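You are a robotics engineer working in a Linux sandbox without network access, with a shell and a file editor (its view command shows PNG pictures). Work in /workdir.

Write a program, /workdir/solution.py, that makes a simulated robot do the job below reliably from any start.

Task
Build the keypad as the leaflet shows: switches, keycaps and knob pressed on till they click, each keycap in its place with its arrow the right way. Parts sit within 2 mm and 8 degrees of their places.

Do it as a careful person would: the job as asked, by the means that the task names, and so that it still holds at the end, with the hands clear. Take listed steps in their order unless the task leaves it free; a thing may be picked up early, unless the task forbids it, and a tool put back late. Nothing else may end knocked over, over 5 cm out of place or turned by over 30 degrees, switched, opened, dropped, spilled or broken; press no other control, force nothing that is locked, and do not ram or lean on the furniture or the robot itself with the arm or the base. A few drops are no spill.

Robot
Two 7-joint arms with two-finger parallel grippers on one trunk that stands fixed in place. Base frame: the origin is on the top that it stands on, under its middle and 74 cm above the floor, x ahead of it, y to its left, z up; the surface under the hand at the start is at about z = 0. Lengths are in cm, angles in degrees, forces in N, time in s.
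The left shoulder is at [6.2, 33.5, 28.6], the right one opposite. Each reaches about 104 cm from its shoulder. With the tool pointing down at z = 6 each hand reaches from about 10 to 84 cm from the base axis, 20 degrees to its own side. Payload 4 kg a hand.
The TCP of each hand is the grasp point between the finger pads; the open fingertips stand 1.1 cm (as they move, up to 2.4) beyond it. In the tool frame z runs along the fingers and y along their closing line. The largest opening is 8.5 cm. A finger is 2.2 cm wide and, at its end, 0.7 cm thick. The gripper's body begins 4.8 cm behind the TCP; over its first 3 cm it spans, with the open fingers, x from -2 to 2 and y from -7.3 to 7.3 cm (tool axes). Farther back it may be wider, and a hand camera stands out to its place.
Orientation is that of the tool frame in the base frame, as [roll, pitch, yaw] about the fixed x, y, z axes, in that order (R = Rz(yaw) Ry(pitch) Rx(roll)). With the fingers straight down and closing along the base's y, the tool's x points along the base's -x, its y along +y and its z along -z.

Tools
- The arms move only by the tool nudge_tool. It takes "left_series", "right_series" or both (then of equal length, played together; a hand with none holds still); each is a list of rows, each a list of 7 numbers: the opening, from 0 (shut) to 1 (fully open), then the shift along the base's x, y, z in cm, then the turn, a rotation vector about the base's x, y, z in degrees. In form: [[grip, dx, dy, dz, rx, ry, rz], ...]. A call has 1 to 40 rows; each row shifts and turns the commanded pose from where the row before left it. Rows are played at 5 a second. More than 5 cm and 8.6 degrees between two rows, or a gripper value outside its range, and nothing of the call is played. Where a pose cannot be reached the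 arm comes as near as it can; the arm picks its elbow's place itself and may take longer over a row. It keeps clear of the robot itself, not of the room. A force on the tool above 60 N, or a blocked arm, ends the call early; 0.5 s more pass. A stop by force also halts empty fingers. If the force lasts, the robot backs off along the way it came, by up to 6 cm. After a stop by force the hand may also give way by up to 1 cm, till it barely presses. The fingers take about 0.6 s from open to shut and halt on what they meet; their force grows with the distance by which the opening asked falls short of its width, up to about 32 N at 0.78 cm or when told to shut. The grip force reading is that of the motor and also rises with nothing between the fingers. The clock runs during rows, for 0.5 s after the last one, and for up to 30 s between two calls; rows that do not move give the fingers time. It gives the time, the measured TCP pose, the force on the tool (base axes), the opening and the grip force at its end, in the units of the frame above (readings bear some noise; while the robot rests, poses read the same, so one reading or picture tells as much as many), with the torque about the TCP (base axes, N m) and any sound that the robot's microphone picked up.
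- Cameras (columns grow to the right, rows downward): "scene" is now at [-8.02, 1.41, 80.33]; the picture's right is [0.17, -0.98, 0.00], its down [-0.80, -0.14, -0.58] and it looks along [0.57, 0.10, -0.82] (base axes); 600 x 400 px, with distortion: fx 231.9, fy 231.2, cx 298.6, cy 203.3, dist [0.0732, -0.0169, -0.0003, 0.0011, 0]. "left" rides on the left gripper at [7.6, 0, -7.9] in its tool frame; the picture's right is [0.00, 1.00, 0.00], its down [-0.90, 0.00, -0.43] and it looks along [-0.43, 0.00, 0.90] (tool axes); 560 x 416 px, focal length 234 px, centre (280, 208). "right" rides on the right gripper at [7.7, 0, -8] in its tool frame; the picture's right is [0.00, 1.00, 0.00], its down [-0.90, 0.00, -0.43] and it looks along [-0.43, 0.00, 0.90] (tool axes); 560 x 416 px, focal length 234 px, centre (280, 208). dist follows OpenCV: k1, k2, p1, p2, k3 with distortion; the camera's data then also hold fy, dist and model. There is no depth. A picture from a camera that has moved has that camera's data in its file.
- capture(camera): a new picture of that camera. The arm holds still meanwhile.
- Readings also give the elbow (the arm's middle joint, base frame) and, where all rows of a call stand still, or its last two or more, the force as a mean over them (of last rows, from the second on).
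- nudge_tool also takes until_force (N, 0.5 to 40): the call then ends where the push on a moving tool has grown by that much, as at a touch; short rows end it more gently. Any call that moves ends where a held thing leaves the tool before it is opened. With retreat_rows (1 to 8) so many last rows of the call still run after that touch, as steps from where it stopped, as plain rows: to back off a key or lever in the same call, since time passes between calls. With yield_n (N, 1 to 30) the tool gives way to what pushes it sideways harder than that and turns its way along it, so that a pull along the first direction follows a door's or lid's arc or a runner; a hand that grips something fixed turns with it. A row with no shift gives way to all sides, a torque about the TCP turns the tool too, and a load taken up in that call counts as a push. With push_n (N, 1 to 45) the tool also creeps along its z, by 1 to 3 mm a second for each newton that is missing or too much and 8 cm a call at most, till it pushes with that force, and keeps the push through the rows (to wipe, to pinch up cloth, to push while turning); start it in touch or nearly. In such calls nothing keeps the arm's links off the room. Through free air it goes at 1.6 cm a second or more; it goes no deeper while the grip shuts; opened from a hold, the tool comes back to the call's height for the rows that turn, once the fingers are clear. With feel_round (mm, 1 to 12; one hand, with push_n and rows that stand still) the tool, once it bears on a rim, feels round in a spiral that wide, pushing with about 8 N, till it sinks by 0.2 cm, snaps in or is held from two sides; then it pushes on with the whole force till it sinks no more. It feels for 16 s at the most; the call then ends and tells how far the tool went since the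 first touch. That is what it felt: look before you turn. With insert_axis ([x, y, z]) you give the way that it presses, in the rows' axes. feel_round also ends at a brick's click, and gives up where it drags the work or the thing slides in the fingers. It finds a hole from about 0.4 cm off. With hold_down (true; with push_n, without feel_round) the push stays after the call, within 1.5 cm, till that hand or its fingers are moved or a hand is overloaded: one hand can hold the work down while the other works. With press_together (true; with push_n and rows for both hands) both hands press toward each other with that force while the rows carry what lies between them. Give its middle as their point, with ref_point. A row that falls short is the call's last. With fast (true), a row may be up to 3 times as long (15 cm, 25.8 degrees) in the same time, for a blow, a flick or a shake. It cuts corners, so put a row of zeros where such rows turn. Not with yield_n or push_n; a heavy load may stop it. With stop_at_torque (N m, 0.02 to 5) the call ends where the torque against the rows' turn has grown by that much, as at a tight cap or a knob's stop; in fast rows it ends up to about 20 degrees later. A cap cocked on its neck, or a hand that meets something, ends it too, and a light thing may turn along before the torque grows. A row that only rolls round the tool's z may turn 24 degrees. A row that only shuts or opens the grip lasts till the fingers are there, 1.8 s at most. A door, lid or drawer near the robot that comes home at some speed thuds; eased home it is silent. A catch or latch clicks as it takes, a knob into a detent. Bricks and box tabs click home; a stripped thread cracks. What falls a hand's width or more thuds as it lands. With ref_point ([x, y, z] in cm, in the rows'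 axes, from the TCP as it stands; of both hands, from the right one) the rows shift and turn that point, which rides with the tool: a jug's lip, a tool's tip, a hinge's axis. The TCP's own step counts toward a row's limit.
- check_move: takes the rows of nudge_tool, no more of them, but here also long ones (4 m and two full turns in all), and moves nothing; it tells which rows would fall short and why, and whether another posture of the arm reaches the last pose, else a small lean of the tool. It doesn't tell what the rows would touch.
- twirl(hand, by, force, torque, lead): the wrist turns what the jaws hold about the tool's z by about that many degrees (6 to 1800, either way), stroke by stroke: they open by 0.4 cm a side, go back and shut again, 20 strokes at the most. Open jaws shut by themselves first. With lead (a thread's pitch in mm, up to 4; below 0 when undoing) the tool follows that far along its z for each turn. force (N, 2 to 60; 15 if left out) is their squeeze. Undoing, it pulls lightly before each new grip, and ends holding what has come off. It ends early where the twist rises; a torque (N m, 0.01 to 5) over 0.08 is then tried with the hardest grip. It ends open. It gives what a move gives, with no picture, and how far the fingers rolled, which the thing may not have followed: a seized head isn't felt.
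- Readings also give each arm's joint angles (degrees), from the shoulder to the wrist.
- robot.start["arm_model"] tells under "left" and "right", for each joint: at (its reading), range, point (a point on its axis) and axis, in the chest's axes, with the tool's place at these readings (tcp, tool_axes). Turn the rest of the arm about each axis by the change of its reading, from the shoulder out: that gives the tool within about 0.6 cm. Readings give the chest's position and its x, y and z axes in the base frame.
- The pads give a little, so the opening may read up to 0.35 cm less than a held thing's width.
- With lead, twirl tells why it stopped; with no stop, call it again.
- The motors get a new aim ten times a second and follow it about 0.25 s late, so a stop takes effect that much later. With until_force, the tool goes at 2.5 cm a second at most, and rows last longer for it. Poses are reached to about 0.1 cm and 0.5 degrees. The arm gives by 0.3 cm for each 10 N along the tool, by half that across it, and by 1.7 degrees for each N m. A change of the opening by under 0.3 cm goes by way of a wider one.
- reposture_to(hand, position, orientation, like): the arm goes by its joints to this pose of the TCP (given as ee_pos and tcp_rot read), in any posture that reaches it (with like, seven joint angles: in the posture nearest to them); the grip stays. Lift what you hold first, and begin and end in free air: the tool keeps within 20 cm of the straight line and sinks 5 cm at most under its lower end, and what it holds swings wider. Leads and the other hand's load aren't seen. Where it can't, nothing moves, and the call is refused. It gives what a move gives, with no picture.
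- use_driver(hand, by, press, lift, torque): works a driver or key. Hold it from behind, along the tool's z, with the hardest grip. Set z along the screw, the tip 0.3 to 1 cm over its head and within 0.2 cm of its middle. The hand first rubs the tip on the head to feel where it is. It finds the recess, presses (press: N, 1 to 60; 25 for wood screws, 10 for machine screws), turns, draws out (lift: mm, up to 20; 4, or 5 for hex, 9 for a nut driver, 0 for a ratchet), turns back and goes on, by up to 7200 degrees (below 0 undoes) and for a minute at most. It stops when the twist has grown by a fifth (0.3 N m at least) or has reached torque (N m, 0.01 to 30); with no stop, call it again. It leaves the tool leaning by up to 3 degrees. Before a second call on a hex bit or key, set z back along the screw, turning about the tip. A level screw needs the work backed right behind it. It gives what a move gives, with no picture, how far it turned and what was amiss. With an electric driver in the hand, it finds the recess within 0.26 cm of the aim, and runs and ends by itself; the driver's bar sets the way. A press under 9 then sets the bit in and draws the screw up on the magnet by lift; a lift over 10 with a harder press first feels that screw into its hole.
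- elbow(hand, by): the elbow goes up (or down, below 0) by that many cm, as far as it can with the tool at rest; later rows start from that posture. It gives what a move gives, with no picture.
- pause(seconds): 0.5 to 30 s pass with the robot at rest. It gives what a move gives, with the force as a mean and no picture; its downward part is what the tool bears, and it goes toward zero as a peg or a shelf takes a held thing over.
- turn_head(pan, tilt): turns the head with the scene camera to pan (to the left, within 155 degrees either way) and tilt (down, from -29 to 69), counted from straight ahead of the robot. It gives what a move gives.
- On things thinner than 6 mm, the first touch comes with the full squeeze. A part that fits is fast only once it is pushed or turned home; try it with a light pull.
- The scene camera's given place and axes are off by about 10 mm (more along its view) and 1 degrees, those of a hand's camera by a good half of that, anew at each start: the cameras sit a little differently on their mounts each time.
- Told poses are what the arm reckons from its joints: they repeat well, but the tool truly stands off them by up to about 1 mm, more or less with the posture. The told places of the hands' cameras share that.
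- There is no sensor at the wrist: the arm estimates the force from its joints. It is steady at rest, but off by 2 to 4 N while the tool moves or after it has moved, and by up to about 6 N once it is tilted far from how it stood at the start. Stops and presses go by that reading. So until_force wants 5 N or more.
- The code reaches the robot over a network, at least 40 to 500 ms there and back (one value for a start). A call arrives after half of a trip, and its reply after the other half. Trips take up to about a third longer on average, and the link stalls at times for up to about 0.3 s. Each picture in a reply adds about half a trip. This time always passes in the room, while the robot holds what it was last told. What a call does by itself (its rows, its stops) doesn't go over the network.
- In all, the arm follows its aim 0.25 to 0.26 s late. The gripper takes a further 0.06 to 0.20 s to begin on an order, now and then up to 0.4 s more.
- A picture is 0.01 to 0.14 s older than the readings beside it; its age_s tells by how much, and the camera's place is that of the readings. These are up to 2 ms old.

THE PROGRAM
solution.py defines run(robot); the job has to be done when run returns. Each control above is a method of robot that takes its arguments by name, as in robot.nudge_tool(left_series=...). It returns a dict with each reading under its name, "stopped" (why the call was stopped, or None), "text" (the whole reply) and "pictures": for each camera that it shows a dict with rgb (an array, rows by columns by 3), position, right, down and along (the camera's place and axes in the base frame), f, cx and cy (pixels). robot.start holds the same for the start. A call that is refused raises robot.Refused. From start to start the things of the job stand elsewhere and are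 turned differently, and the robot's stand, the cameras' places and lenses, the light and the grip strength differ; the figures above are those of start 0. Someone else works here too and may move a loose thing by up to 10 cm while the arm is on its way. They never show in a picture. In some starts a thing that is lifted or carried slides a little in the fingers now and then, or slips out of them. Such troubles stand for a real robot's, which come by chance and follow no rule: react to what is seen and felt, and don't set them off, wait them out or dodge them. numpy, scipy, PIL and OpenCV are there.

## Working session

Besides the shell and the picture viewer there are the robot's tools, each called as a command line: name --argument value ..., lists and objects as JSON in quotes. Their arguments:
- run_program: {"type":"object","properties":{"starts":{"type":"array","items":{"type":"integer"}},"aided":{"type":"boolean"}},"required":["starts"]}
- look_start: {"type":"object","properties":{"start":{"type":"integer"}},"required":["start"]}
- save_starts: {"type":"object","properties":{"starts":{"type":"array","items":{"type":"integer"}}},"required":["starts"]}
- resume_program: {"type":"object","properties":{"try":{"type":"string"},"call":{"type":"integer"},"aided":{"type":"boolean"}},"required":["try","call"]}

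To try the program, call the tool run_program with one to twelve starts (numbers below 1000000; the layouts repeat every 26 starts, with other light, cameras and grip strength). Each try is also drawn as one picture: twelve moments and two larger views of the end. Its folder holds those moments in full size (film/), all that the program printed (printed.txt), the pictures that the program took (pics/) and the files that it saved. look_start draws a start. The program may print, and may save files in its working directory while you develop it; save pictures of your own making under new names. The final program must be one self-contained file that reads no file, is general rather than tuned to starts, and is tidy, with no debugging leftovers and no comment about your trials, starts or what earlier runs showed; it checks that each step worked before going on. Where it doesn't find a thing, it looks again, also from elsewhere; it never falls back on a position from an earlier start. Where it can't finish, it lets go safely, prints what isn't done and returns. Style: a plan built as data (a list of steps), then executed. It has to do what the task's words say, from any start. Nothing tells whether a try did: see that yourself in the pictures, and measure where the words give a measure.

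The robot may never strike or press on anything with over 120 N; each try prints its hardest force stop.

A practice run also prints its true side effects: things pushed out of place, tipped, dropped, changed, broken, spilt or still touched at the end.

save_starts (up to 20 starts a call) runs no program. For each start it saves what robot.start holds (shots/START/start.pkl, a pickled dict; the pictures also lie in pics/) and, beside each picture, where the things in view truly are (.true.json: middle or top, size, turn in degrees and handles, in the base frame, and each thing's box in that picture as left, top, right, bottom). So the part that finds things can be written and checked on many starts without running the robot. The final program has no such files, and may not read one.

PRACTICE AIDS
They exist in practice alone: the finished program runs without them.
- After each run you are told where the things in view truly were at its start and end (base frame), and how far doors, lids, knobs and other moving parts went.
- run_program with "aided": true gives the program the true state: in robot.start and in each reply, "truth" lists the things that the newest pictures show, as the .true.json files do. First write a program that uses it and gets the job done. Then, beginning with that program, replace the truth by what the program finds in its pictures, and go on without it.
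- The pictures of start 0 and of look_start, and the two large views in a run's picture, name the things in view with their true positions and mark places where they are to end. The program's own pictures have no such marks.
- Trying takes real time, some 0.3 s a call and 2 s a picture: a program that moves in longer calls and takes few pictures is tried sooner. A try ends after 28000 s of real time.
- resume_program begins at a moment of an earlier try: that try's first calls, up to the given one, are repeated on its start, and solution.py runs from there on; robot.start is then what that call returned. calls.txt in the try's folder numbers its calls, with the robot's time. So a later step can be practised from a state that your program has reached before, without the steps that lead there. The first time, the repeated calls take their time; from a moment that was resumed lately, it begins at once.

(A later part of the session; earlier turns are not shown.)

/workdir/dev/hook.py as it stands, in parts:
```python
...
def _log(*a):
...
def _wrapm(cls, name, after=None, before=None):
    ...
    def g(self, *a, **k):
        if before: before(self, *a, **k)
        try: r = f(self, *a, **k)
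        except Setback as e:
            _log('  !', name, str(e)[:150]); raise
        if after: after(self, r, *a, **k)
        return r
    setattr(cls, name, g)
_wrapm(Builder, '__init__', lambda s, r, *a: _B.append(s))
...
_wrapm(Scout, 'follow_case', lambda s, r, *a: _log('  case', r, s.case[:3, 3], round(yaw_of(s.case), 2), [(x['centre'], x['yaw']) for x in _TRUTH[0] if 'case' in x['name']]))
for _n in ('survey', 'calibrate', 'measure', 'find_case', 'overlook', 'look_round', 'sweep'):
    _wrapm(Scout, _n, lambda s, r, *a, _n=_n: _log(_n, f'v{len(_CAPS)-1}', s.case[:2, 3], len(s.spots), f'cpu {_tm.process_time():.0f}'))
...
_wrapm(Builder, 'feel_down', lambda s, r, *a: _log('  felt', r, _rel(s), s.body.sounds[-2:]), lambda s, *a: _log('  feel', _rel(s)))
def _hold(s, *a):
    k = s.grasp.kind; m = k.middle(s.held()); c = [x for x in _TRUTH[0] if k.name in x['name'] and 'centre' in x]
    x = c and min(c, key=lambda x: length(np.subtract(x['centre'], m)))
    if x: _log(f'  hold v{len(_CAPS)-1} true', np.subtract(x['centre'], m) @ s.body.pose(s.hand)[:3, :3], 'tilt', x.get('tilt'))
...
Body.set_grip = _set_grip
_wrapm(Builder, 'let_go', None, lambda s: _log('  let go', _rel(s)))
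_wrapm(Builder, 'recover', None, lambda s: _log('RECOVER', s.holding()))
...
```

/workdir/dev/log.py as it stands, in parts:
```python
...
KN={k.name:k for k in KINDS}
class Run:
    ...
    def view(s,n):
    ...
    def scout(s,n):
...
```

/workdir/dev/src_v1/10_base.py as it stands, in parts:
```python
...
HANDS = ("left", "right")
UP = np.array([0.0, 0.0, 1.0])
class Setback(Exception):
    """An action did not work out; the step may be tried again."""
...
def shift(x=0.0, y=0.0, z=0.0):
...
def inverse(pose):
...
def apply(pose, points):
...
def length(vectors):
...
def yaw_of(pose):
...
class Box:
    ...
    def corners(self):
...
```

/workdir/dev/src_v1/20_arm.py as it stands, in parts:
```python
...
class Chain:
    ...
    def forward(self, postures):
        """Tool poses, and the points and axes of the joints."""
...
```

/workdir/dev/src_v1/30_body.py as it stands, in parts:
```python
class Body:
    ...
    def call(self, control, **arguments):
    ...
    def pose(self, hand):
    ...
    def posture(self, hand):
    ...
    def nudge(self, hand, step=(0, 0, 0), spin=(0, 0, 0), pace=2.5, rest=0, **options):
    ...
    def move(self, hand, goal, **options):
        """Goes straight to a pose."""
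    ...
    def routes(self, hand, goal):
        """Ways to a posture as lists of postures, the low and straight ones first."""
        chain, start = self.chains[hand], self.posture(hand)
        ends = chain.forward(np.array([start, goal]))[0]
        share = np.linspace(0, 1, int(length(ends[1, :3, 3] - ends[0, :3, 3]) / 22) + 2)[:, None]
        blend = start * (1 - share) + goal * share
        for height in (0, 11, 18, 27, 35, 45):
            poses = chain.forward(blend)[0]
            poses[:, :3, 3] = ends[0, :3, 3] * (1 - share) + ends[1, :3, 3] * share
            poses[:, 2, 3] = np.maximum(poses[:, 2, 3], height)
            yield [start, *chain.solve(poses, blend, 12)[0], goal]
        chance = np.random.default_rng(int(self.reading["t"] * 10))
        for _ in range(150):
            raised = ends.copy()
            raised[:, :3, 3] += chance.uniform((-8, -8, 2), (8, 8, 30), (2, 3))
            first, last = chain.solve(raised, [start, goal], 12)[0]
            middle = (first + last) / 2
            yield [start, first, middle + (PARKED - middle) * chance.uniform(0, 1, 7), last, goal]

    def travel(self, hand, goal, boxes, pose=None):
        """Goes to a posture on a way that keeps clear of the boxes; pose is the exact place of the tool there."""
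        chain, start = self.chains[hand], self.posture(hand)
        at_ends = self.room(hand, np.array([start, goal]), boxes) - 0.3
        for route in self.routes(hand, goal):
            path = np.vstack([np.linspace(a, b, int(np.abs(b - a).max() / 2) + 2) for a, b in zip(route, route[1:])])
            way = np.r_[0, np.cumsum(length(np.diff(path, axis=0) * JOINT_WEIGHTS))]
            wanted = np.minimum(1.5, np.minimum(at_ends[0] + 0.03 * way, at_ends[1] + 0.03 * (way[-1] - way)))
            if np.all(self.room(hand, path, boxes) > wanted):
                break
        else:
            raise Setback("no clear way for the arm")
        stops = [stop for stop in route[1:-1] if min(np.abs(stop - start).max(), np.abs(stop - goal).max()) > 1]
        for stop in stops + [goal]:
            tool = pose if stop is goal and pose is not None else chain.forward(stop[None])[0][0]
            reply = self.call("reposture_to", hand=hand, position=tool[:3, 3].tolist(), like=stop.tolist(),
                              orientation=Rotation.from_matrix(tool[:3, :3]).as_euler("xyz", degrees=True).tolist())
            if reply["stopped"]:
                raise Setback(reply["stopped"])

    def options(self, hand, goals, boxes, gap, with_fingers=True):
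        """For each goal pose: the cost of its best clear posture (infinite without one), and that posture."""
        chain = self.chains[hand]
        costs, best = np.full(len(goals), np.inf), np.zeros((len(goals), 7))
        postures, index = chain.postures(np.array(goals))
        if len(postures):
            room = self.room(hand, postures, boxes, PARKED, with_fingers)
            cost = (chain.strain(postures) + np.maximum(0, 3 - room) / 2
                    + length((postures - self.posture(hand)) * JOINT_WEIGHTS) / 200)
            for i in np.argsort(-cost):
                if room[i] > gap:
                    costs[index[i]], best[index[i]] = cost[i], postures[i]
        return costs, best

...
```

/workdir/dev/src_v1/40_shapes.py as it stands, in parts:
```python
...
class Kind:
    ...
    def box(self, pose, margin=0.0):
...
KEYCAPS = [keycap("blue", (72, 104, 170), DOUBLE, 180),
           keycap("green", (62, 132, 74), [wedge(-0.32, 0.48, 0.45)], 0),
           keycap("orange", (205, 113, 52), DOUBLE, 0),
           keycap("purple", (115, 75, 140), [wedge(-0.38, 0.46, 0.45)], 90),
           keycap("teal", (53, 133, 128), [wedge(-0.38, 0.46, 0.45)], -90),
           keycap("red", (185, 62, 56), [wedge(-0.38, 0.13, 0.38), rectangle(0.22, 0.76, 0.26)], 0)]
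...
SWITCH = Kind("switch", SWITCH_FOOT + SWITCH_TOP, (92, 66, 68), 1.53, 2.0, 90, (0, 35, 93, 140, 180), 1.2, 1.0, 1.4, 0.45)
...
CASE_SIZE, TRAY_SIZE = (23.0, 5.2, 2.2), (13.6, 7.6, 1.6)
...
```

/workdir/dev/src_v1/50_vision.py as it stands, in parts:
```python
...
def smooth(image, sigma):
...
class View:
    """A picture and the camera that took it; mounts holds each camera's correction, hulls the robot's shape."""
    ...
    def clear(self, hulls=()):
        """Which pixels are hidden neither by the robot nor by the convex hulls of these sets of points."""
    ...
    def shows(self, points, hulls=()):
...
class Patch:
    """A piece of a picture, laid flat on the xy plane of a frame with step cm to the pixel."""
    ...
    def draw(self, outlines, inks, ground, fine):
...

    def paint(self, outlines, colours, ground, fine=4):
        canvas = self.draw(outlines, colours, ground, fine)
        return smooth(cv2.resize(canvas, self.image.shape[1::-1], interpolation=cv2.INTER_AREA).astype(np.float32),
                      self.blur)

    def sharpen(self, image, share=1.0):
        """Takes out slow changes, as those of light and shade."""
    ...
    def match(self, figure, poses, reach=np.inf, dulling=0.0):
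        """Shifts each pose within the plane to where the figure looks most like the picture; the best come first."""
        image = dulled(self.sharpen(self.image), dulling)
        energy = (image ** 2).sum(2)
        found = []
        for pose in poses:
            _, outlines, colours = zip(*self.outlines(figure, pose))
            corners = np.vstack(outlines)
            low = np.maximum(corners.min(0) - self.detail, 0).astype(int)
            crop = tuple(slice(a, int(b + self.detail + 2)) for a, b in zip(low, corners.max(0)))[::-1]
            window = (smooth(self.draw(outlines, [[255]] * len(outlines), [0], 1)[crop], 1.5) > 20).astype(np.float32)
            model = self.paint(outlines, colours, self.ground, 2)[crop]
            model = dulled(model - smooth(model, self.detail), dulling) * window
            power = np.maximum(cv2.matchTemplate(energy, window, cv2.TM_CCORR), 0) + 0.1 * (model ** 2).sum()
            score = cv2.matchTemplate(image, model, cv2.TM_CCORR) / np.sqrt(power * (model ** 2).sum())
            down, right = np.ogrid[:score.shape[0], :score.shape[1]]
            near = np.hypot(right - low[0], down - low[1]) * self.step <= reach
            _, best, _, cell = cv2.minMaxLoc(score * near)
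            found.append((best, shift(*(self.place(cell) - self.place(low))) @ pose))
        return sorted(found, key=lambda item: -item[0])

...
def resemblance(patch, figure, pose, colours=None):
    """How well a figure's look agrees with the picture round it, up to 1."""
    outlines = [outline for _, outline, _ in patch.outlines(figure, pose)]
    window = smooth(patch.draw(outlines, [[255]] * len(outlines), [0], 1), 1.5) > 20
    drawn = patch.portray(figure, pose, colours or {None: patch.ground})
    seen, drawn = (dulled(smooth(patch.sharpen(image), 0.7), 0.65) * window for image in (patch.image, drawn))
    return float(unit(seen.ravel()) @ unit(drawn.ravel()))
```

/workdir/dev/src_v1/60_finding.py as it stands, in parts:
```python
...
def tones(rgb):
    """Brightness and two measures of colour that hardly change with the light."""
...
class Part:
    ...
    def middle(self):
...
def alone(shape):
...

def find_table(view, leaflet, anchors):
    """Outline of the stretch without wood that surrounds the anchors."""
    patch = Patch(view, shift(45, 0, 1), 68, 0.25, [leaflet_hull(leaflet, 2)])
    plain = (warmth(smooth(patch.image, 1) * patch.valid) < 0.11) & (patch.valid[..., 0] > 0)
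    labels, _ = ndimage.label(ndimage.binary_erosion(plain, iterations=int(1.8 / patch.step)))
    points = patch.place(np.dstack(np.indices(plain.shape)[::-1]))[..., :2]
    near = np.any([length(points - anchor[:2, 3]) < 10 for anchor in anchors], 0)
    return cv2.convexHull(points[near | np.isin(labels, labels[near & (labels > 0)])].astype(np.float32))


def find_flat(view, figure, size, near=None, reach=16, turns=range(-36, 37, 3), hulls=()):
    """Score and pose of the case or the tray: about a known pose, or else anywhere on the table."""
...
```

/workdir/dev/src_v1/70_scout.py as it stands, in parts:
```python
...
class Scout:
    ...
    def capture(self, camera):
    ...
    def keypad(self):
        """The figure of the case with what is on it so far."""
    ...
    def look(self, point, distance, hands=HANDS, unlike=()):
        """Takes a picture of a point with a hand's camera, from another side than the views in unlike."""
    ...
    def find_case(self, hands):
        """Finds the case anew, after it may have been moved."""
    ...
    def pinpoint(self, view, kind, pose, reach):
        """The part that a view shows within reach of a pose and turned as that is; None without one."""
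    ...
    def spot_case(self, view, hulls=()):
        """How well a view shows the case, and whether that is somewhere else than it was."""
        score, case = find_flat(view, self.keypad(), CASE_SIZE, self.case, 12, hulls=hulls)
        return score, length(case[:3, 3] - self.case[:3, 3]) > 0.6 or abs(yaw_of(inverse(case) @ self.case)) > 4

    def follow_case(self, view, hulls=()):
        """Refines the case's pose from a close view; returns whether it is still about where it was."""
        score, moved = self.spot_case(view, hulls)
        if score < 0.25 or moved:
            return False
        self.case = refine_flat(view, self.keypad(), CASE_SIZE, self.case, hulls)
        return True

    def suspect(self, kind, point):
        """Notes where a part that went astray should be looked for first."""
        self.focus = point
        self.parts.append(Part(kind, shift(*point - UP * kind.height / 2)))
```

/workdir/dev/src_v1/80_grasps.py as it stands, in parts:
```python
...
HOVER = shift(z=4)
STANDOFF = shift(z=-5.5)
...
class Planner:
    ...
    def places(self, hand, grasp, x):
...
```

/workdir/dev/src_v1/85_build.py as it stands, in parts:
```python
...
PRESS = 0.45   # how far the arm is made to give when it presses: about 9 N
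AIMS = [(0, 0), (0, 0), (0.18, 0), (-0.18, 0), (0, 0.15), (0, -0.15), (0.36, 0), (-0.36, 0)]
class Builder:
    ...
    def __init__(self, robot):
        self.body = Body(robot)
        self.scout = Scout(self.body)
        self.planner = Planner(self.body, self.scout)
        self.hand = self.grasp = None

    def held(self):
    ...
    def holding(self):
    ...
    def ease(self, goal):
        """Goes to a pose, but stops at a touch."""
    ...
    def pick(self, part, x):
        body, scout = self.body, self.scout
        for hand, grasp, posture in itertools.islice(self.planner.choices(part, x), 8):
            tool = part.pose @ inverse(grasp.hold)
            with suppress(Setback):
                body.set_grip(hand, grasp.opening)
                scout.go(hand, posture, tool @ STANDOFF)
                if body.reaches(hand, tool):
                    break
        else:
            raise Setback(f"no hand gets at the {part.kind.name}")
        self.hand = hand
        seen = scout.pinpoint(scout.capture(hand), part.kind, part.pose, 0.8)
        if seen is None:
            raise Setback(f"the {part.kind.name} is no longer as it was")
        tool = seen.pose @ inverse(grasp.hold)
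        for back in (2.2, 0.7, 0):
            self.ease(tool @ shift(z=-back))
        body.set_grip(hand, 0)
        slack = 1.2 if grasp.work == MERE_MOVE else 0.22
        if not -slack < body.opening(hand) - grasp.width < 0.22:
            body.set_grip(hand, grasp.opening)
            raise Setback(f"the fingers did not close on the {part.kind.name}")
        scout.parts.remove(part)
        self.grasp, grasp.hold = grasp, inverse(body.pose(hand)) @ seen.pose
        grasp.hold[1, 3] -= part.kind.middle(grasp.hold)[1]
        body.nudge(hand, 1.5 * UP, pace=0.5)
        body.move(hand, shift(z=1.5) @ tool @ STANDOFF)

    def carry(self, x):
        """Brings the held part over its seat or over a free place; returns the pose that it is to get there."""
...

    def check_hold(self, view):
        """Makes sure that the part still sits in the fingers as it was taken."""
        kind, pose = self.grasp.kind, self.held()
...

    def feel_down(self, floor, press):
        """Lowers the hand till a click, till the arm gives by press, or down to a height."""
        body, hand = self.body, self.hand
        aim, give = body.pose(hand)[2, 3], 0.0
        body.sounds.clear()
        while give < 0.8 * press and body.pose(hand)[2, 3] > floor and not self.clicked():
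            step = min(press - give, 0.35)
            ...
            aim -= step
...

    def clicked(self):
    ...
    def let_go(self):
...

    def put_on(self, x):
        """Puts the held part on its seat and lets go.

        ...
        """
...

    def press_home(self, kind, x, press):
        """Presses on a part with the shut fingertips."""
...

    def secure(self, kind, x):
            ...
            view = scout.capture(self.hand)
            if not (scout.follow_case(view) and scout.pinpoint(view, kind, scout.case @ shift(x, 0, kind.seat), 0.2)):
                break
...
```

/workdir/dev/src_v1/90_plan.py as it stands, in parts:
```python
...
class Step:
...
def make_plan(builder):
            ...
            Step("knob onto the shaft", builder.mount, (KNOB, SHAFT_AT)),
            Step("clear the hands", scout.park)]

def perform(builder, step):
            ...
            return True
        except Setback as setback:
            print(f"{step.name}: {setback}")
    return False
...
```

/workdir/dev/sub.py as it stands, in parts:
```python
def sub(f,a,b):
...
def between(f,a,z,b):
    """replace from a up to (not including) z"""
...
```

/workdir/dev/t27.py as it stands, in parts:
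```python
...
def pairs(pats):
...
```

```bash
cd /workdir && cat > dev/t31.py <<'EOF'
exec(open('dev/log.py').read())
A=[];ims=[]
for d in sorted(glob.glob('/workdir/runs/016_*'))[int(sys.argv[1])::2]:
    r=Run(d)
    for n,c in enumerate(r.caps):
        if c['who'][-1] in('put_on','secure'):
            v=r.view(n); s=r.scout(n); hulls=[]
            if c['held']: hulls=[KN[c['held'][0]].box(v.tool@c['held'][1]).corners()]
            best,case=find_flat(v,s.keypad(),CASE_SIZE,s.case,12,hulls=hulls)
            loc,_=find_flat(v,s.keypad(),CASE_SIZE,s.case,0.5,[0],hulls=hulls)
            al=[find_flat(v,s.keypad(),CASE_SIZE,s.case@shift(k),0.5,[0],hulls=hulls)[0] for k in(-2.5,2.5)]
            A.append([best,loc,max(al)])
            if loc-max(al)<0.08 or best>loc+0.03 or loc<0.35: print(r.start,n,c['who'][-1],round(best,2),round(loc,2),np.round(al,2),(inverse(s.case)@case)[:2,3])
A=np.array(A); print(A.mean(0),A.min(0),A.max(0))
EOF
(python dev/t31.py 0 > /tmp/a0 2>&1 & python dev/t31.py 1 > /tmp/a1 2>&1; wait); cat /tmp/a0 /tmp/a1
```

```text
27 28 put_on 0.76 0.76 [0.64 0.72] [0. 0.]
27 33 put_on 0.7 0.7 [0.53 0.67] [-0.  0.]
27 38 put_on 0.65 0.65 [0.49 0.59] [0. 0.]
27 47 put_on 0.54 0.54 [0.39 0.46] [-0.202  0.102]
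27 54 put_on 0.66 0.66 [0.65 0.51] [-0.  0.]
27 59 put_on 0.66 0.66 [0.64 0.51] [-0.  0.]
27 64 put_on 0.66 0.66 [0.64 0.5 ] [-0.  0.]
27 76 put_on 0.63 0.63 [0.57 0.53] [0. 0.]
27 82 put_on 0.62 0.63 [0.53 0.59] [ 0. -0.]
29 23 put_on 0.67 0.66 [0.59 0.58] [ 0. -0.]
29 28 put_on 0.66 0.65 [0.53 0.61] [0. 0.]
29 60 put_on 0.54 0.51 [0.43 0.45] [ 0. -0.]
39 23 put_on 0.73 0.73 [0.68 0.64] [0.115 0.111]
39 28 put_on 0.72 0.71 [0.56 0.69] [ 0. -0.]
39 33 put_on 0.65 0.65 [0.46 0.58] [-0.117 -0.109]
39 63 put_on 0.63 0.62 [0.51 0.54] [-0.11   0.117]
39 78 put_on 0.64 0.64 [0.52 0.58] [0. 0.]
50 23 put_on 0.62 0.62 [0.62 0.56] [0. 0.]
50 28 put_on 0.62 0.62 [0.49 0.61] [ 0. -0.]
50 33 put_on 0.58 0.59 [0.43 0.53] [0. 0.]
50 43 put_on 0.6 0.59 [0.56 0.44] [-0.  0.]
50 48 put_on 0.63 0.63 [0.49 0.58] [0. 0.]
50 53 put_on 0.49 0.48 [0.48 0.41] [-2.605  0.023]
50 55 put_on 0.47 0.46 [0.46 0.39] [-2.605  0.023]
50 57 put_on 0.47 0.47 [0.47 0.4 ] [-0.117  0.109]
50 63 put_on 0.49 0.49 [0.4  0.46] [0. 0.]
[0.627 0.626 0.479] [0.461 0.46  0.246] [0.788 0.788 0.718]
28 25 put_on 0.77 0.77 [0.7  0.68] [0.161 0.159]
28 30 put_on 0.73 0.73 [0.59 0.71] [-0.  0.]
28 39 put_on 0.68 0.68 [0.5  0.62] [0. 0.]
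28 40 put_on 0.69 0.69 [0.52 0.63] [0. 0.]
28 41 put_on 0.69 0.69 [0.51 0.63] [ 0. -0.]
28 42 put_on 0.69 0.69 [0.51 0.63] [0. 0.]
28 68 put_on 0.64 0.64 [0.6  0.44] [-0.  0.]
28 74 put_on 0.65 0.65 [0.55 0.59] [0. 0.]
28 79 put_on 0.73 0.73 [0.66 0.65] [0.16 0.16]
28 84 put_on 0.73 0.73 [0.66 0.65] [0.16 0.16]
28 90 put_on 0.71 0.71 [0.58 0.68] [-0.  0.]
28 96 put_on 0.64 0.64 [0.48 0.6 ] [0. 0.]
35 32 put_on 0.72 0.73 [0.59 0.71] [0. 0.]
35 37 put_on 0.7 0.71 [0.53 0.63] [0. 0.]
35 47 put_on 0.62 0.62 [0.58 0.45] [0. 0.]
35 56 put_on 0.67 0.67 [0.57 0.6 ] [0. 0.]
35 61 put_on 0.58 0.61 [0.56 0.5 ] [-0.061  0.148]
35 67 put_on 0.55 0.58 [0.5  0.54] [0. 0.]
35 73 put_on 0.59 0.62 [0.48 0.58] [0. 0.]
45 23 put_on 0.62 0.62 [0.6  0.56] [0. 0.]
45 28 put_on 0.6 0.6 [0.48 0.6 ] [0. 0.]
45 33 put_on 0.56 0.57 [0.44 0.51] [0. 0.]
45 43 put_on 0.58 0.57 [0.55 0.45] [0. 0.]
45 59 put_on 0.46 0.46 [0.42 0.42] [ 0. -0.]
45 65 put_on 0.47 0.48 [0.37 0.46] [-0. -0.]
51 23 put_on 0.69 0.68 [0.68 0.55] [ 0. -0.]
51 28 put_on 0.68 0.68 [0.52 0.64] [ 0. -0.]
51 63 put_on 0.53 0.54 [0.49 0.35] [0.137 0.083]
51 68 put_on 0.52 0.52 [0.39 0.47] [ 0. -0.]
51 73 put_on 0.63 0.62 [0.62 0.49] [0. 0.]
51 79 put_on 0.57 0.57 [0.44 0.54] [0. 0.]
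51 85 put_on 0.5 0.51 [0.37 0.48] [-0.137 -0.083]
[0.638 0.641 0.5  ] [0.407 0.413 0.254] [0.836 0.838 0.714]
```

View /workdir/runs/016_start50/v053.png

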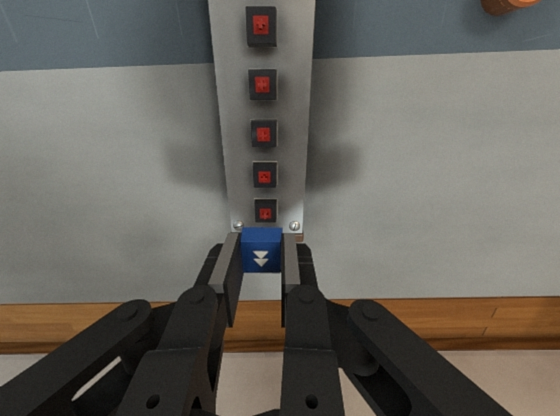

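```bash
cd /workdir && cat > /tmp/e.py <<'EOF'
exec(open('/workdir/dev/sub.py').read())
# travel: split refused legs, rest at the end
between('30_body.py','''        stops = [stop for stop in route[1:-1]''','''    def options(''','''        for stop in route[1:-1]:
            if min(np.abs(stop - start).max(), np.abs(stop - goal).max()) > 1:
                self.swing(hand, stop)
        self.swing(hand, goal, pose)
        self.call("pause", seconds=0.5)

''')
sub('30_body.py','''    def travel(self, hand, goal, boxes, pose=None):''','''    def swing(self, hand, goal, pose=None, halvings=3):
        """Goes straight by the joints; a way that is refused as a whole is gone in halves."""
        tool = self.chains[hand].forward(goal[None])[0][0] if pose is None else pose
        angles = Rotation.from_matrix(tool[:3, :3]).as_euler("xyz", degrees=True)
        try:
            reply = self.call("reposture_to", hand=hand, position=tool[:3, 3].tolist(), orientation=angles.tolist(),
                              like=goal.tolist())
        except Setback:
            if not halvings:
                raise
            self.swing(hand, (self.posture(hand) + goal) / 2, None, halvings - 1)
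            self.swing(hand, goal, pose, halvings - 1)
        else:
            if reply["stopped"]:
                raise Setback(reply["stopped"])

    def travel(self, hand, goal, boxes, pose=None):''')
sub('30_body.py','''        chain, start = self.chains[hand], self.posture(hand)
        at_ends''','''        start = self.posture(hand)
        at_ends''')
# case: prefer its known place
between('70_scout.py','''        return score, length(case[:3, 3] - self.case[:3, 3]) > 0.6''','''    def follow_case''','''        apart = length(case[:3, 3] - self.case[:3, 3]) > 0.6 or abs(yaw_of(inverse(case) @ self.case)) > 4
        return score, apart and score > find_flat(view, self.keypad(), CASE_SIZE, self.case, 0.5, [0], hulls)[0] + 0.025

''')
sub('70_scout.py','''    def suspect(self, kind, point):''','''    def in_place(self, view, kind, x):
        """Whether a view shows a part on its seat at x, the right way round."""
        seat = self.case @ shift(x, 0, kind.seat)
        part = view.shows(kind.middle(seat))[0] and self.pinpoint(view, kind, seat, 0.2)
        return bool(part) and abs(yaw_of(inverse(seat) @ part.pose)) < 8

    def review(self):
        """Makes sure by sight that the keycaps and the knob are in their places."""
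        doubtful, views = [(kind, x) for kind, x in self.seated if kind is not SWITCH], []
        for _ in range(6):
            _, x = doubtful[len(doubtful) // 2]
            views.append(self.look(apply(self.case, (x, 0, 3)), 15, unlike=views[-2:]))
            if not self.follow_case(views[-1]):
                self.find_case(HANDS)
            doubtful = [(kind, x) for kind, x in doubtful if not self.in_place(views[-1], kind, x)]
            if not doubtful:
                return
        raise Setback("not seen in place: " + ", ".join(kind.name for kind, _ in doubtful))

    def suspect(self, kind, point):''')
# slide measure
sub('60_finding.py','''def find_table(view, leaflet, anchors):''','''def slide(before, after, part):
    """How far a gripped part has moved in the fingers between two views of the hand's camera; part is as in the first."""
    frame, half, reach = part.pose @ shift(z=0.8 * part.kind.height), 1.6 + 0.6 * part.kind.width, 20
    after = View(before.camera, {**before.picture, "rgb": after.rgb}, before.mounts, before.hulls)
    first, second = (Patch(view, frame, half, 0.04, detail=10) for view in (before, after))
    outlines = [outline for _, outline, _ in first.outlines(alone(part.kind.shape), part.pose)]
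    inner = np.s_[reach:-reach, reach:-reach]
    window = ((smooth(first.silhouette(outlines), 2) > 200) * first.valid)[inner]
    old, new = (patch.sharpen(tones(smooth(patch.image, 1)) * np.float32([0.3, 1, 1])) for patch in (first, second))
    power = np.maximum(cv2.matchTemplate((new ** 2).sum(2), window, cv2.TM_CCORR), 1e-6)
    *_, cell = cv2.minMaxLoc(cv2.matchTemplate(new, old[inner] * window, cv2.TM_CCORR) / np.sqrt(power))
    return length(np.subtract(cell, reach)) * first.step


def find_table(view, leaflet, anchors):''')
sub('50_vision.py','''    def paint(self, outlines, colours, ground, fine=4):''','''    def silhouette(self, outlines):
        return self.draw(outlines, [[255]] * len(outlines), [0], 1)

    def paint(self, outlines, colours, ground, fine=4):''')
sub('50_vision.py','smooth(self.draw(outlines, [[255]] * len(outlines), [0], 1)[crop], 1.5)','smooth(self.silhouette(outlines)[crop], 1.5)')
sub('50_vision.py','smooth(patch.draw(outlines, [[255]] * len(outlines), [0], 1), 1.5)','smooth(patch.silhouette(outlines), 1.5)')
# builder
sub('85_build.py','self.hand = self.grasp = None','self.hand = self.grasp = self.taken = None')
sub('85_build.py','''        body.nudge(hand, 1.5 * UP, pace=0.5)
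        body.move(hand, shift(z=1.5) @ tool @ STANDOFF)
''','''        self.taken = scout.capture(hand), Part(part.kind, self.held())
        body.sounds.clear()
        body.nudge(hand, 1.5 * UP, pace=0.5)
        body.move(hand, shift(z=1.5) @ tool @ STANDOFF)
''')
between('85_build.py','    def check_hold(','    def feel_down(','')
sub('85_build.py','''        aim, give = body.pose(hand)[2, 3], 0.0
        body.sounds.clear()
''','''        aim, give = body.pose(hand)[2, 3], 0.0
''')
between('85_build.py','    def put_on(','    def press_home(','''    def lower(self, tool):
        """Lowers the held part onto its seat; tool is the hand's pose with the part home.

        A keycap stays just short of its click: once fast, it would pry its switch loose while it is gripped.
        """
        body, hand, kind = self.body, self.hand, self.grasp.kind
        for height in (2.4, kind.snag + 0.75, kind.snag + 0.25):
            self.ease(shift(z=height) @ tool)
        if kind in KEYCAPS:
            for _ in range(2):
                body.nudge(hand, min(0.0, tool[2, 3] + 0.16 - body.pose(hand)[2, 3]) * UP, pace=0.15)
        else:
            self.feel_down(tool[2, 3] - 0.4, PRESS)

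    def put_on(self, x):
        """Puts the held part on its seat and lets go; where it snags, the aim is varied."""
        body, scout, hand, kind = self.body, self.scout, self.hand, self.grasp.kind
        seat = None
        for aim in AIMS:
            if seat is None:
                seat = inverse(scout.case) @ self.carry(x)
            view = scout.capture(hand)
            if slide(*self.taken, view) > 0.13:
                raise Setback(f"the {kind.name} has slid in the fingers")
            if not scout.follow_case(view, [kind.box(self.held()).corners()]):
                scout.find_case([hand])
                seat = None
                continue
            tool = scout.case @ shift(*aim) @ seat @ inverse(self.grasp.hold)
            with suppress(Setback):
                self.lower(tool)
            if not self.holding():
                raise Setback(f"the {kind.name} has slipped out")
            if self.clicked() or -0.3 < body.pose(hand)[2, 3] - tool[2, 3] < 0.24:
                self.let_go()
                return
            body.move(hand, HOVER @ tool, pace=1)
        raise Setback(f"the {kind.name} does not go on")

''')
sub('60_finding.py','''def slide(before, after, part):
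    """How far a gripped part has moved in the fingers between two views of the hand's camera; part is as in the first."""''','''def slide(before, part, after):
    """How far the gripped part in one view of the hand's camera has moved in the fingers by a later view."""''')
sub('85_build.py','scout.follow_case(view) and scout.pinpoint(view, kind, scout.case @ shift(x, 0, kind.seat), 0.2)','scout.follow_case(view) and scout.in_place(view, kind, x)')
sub('90_plan.py','''            Step("clear the hands"''','''            Step("check the keypad", scout.review, attempts=2),
            Step("clear the hands"''')
sub('90_plan.py','        except Setback as setback:\n            print(f"{step.name}: {setback}")','        except (Setback, ValueError, cv2.error) as setback:\n            print(f"{step.name}: {setback}")')
# hook
between('/workdir/dev/hook.py',"def _hold(s, *a):","_wrapm(Builder, 'let_go'",'''_slide = slide
def slide(*a):
    r = _slide(*a); s = _B[0]
    k = s.grasp.kind; m = k.middle(s.held()); c = [x for x in _TRUTH[0] if k.name in x['name'] and 'centre' in x]
    x = c and min(c, key=lambda x: length(np.subtract(x['centre'], m)))
    _log(f'  hold v{a[0].number} v{len(_CAPS)-1} slid {r:.2f}', *(('true', np.subtract(x['centre'], m) @ s.body.pose(s.hand)[:3, :3], 'tilt', x.get('tilt')) if x else ()))
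    return r
_wrapm(Builder, 'lower')
''')
sub('/workdir/dev/hook.py',"'look_round', 'sweep'","'look_round', 'sweep', 'review'")
sub('/workdir/dev/hook.py',"""            _log('  !', name, str(e)[:150]); raise
""","""            _log('  !', name, str(e)[:150]); raise
        except (ValueError, cv2.error):
            _log('  !!', name, _tb.format_exc()[-700:]); raise
""")
sub('/workdir/dev/hook.py',"> 1500","> 2200")
EOF
python /tmp/e.py && sh dev/build.sh dev && cat > dev/t32.py <<'EOF'
exec(open('dev/t27.py').read().split('if __name__')[0])
A=[slide(a,Part(kind,a.tool@hold),b) for r,a,b,kind,hold in pairs(['016'])]
print(np.unique(np.round(A,2),return_counts=True))
n=0
for d in sorted(glob.glob('/workdir/runs/016_*')):
    r=Run(d)
    for i,c in enumerate(r.caps):
        if c['who'][-1]=='secure':
            v=r.view(i); s=r.scout(i); s.follow_case(v); n+=1
            if not s.in_place(v,*s.seated[-1]): print('not in place',r.start,i)
print(n)
EOF
python dev/t32.py
```

```text
1713 solution.py
(array([0.  , 0.04, 0.06, 0.08, 0.09]), array([54, 55,  6,  2,  1]))
48
```

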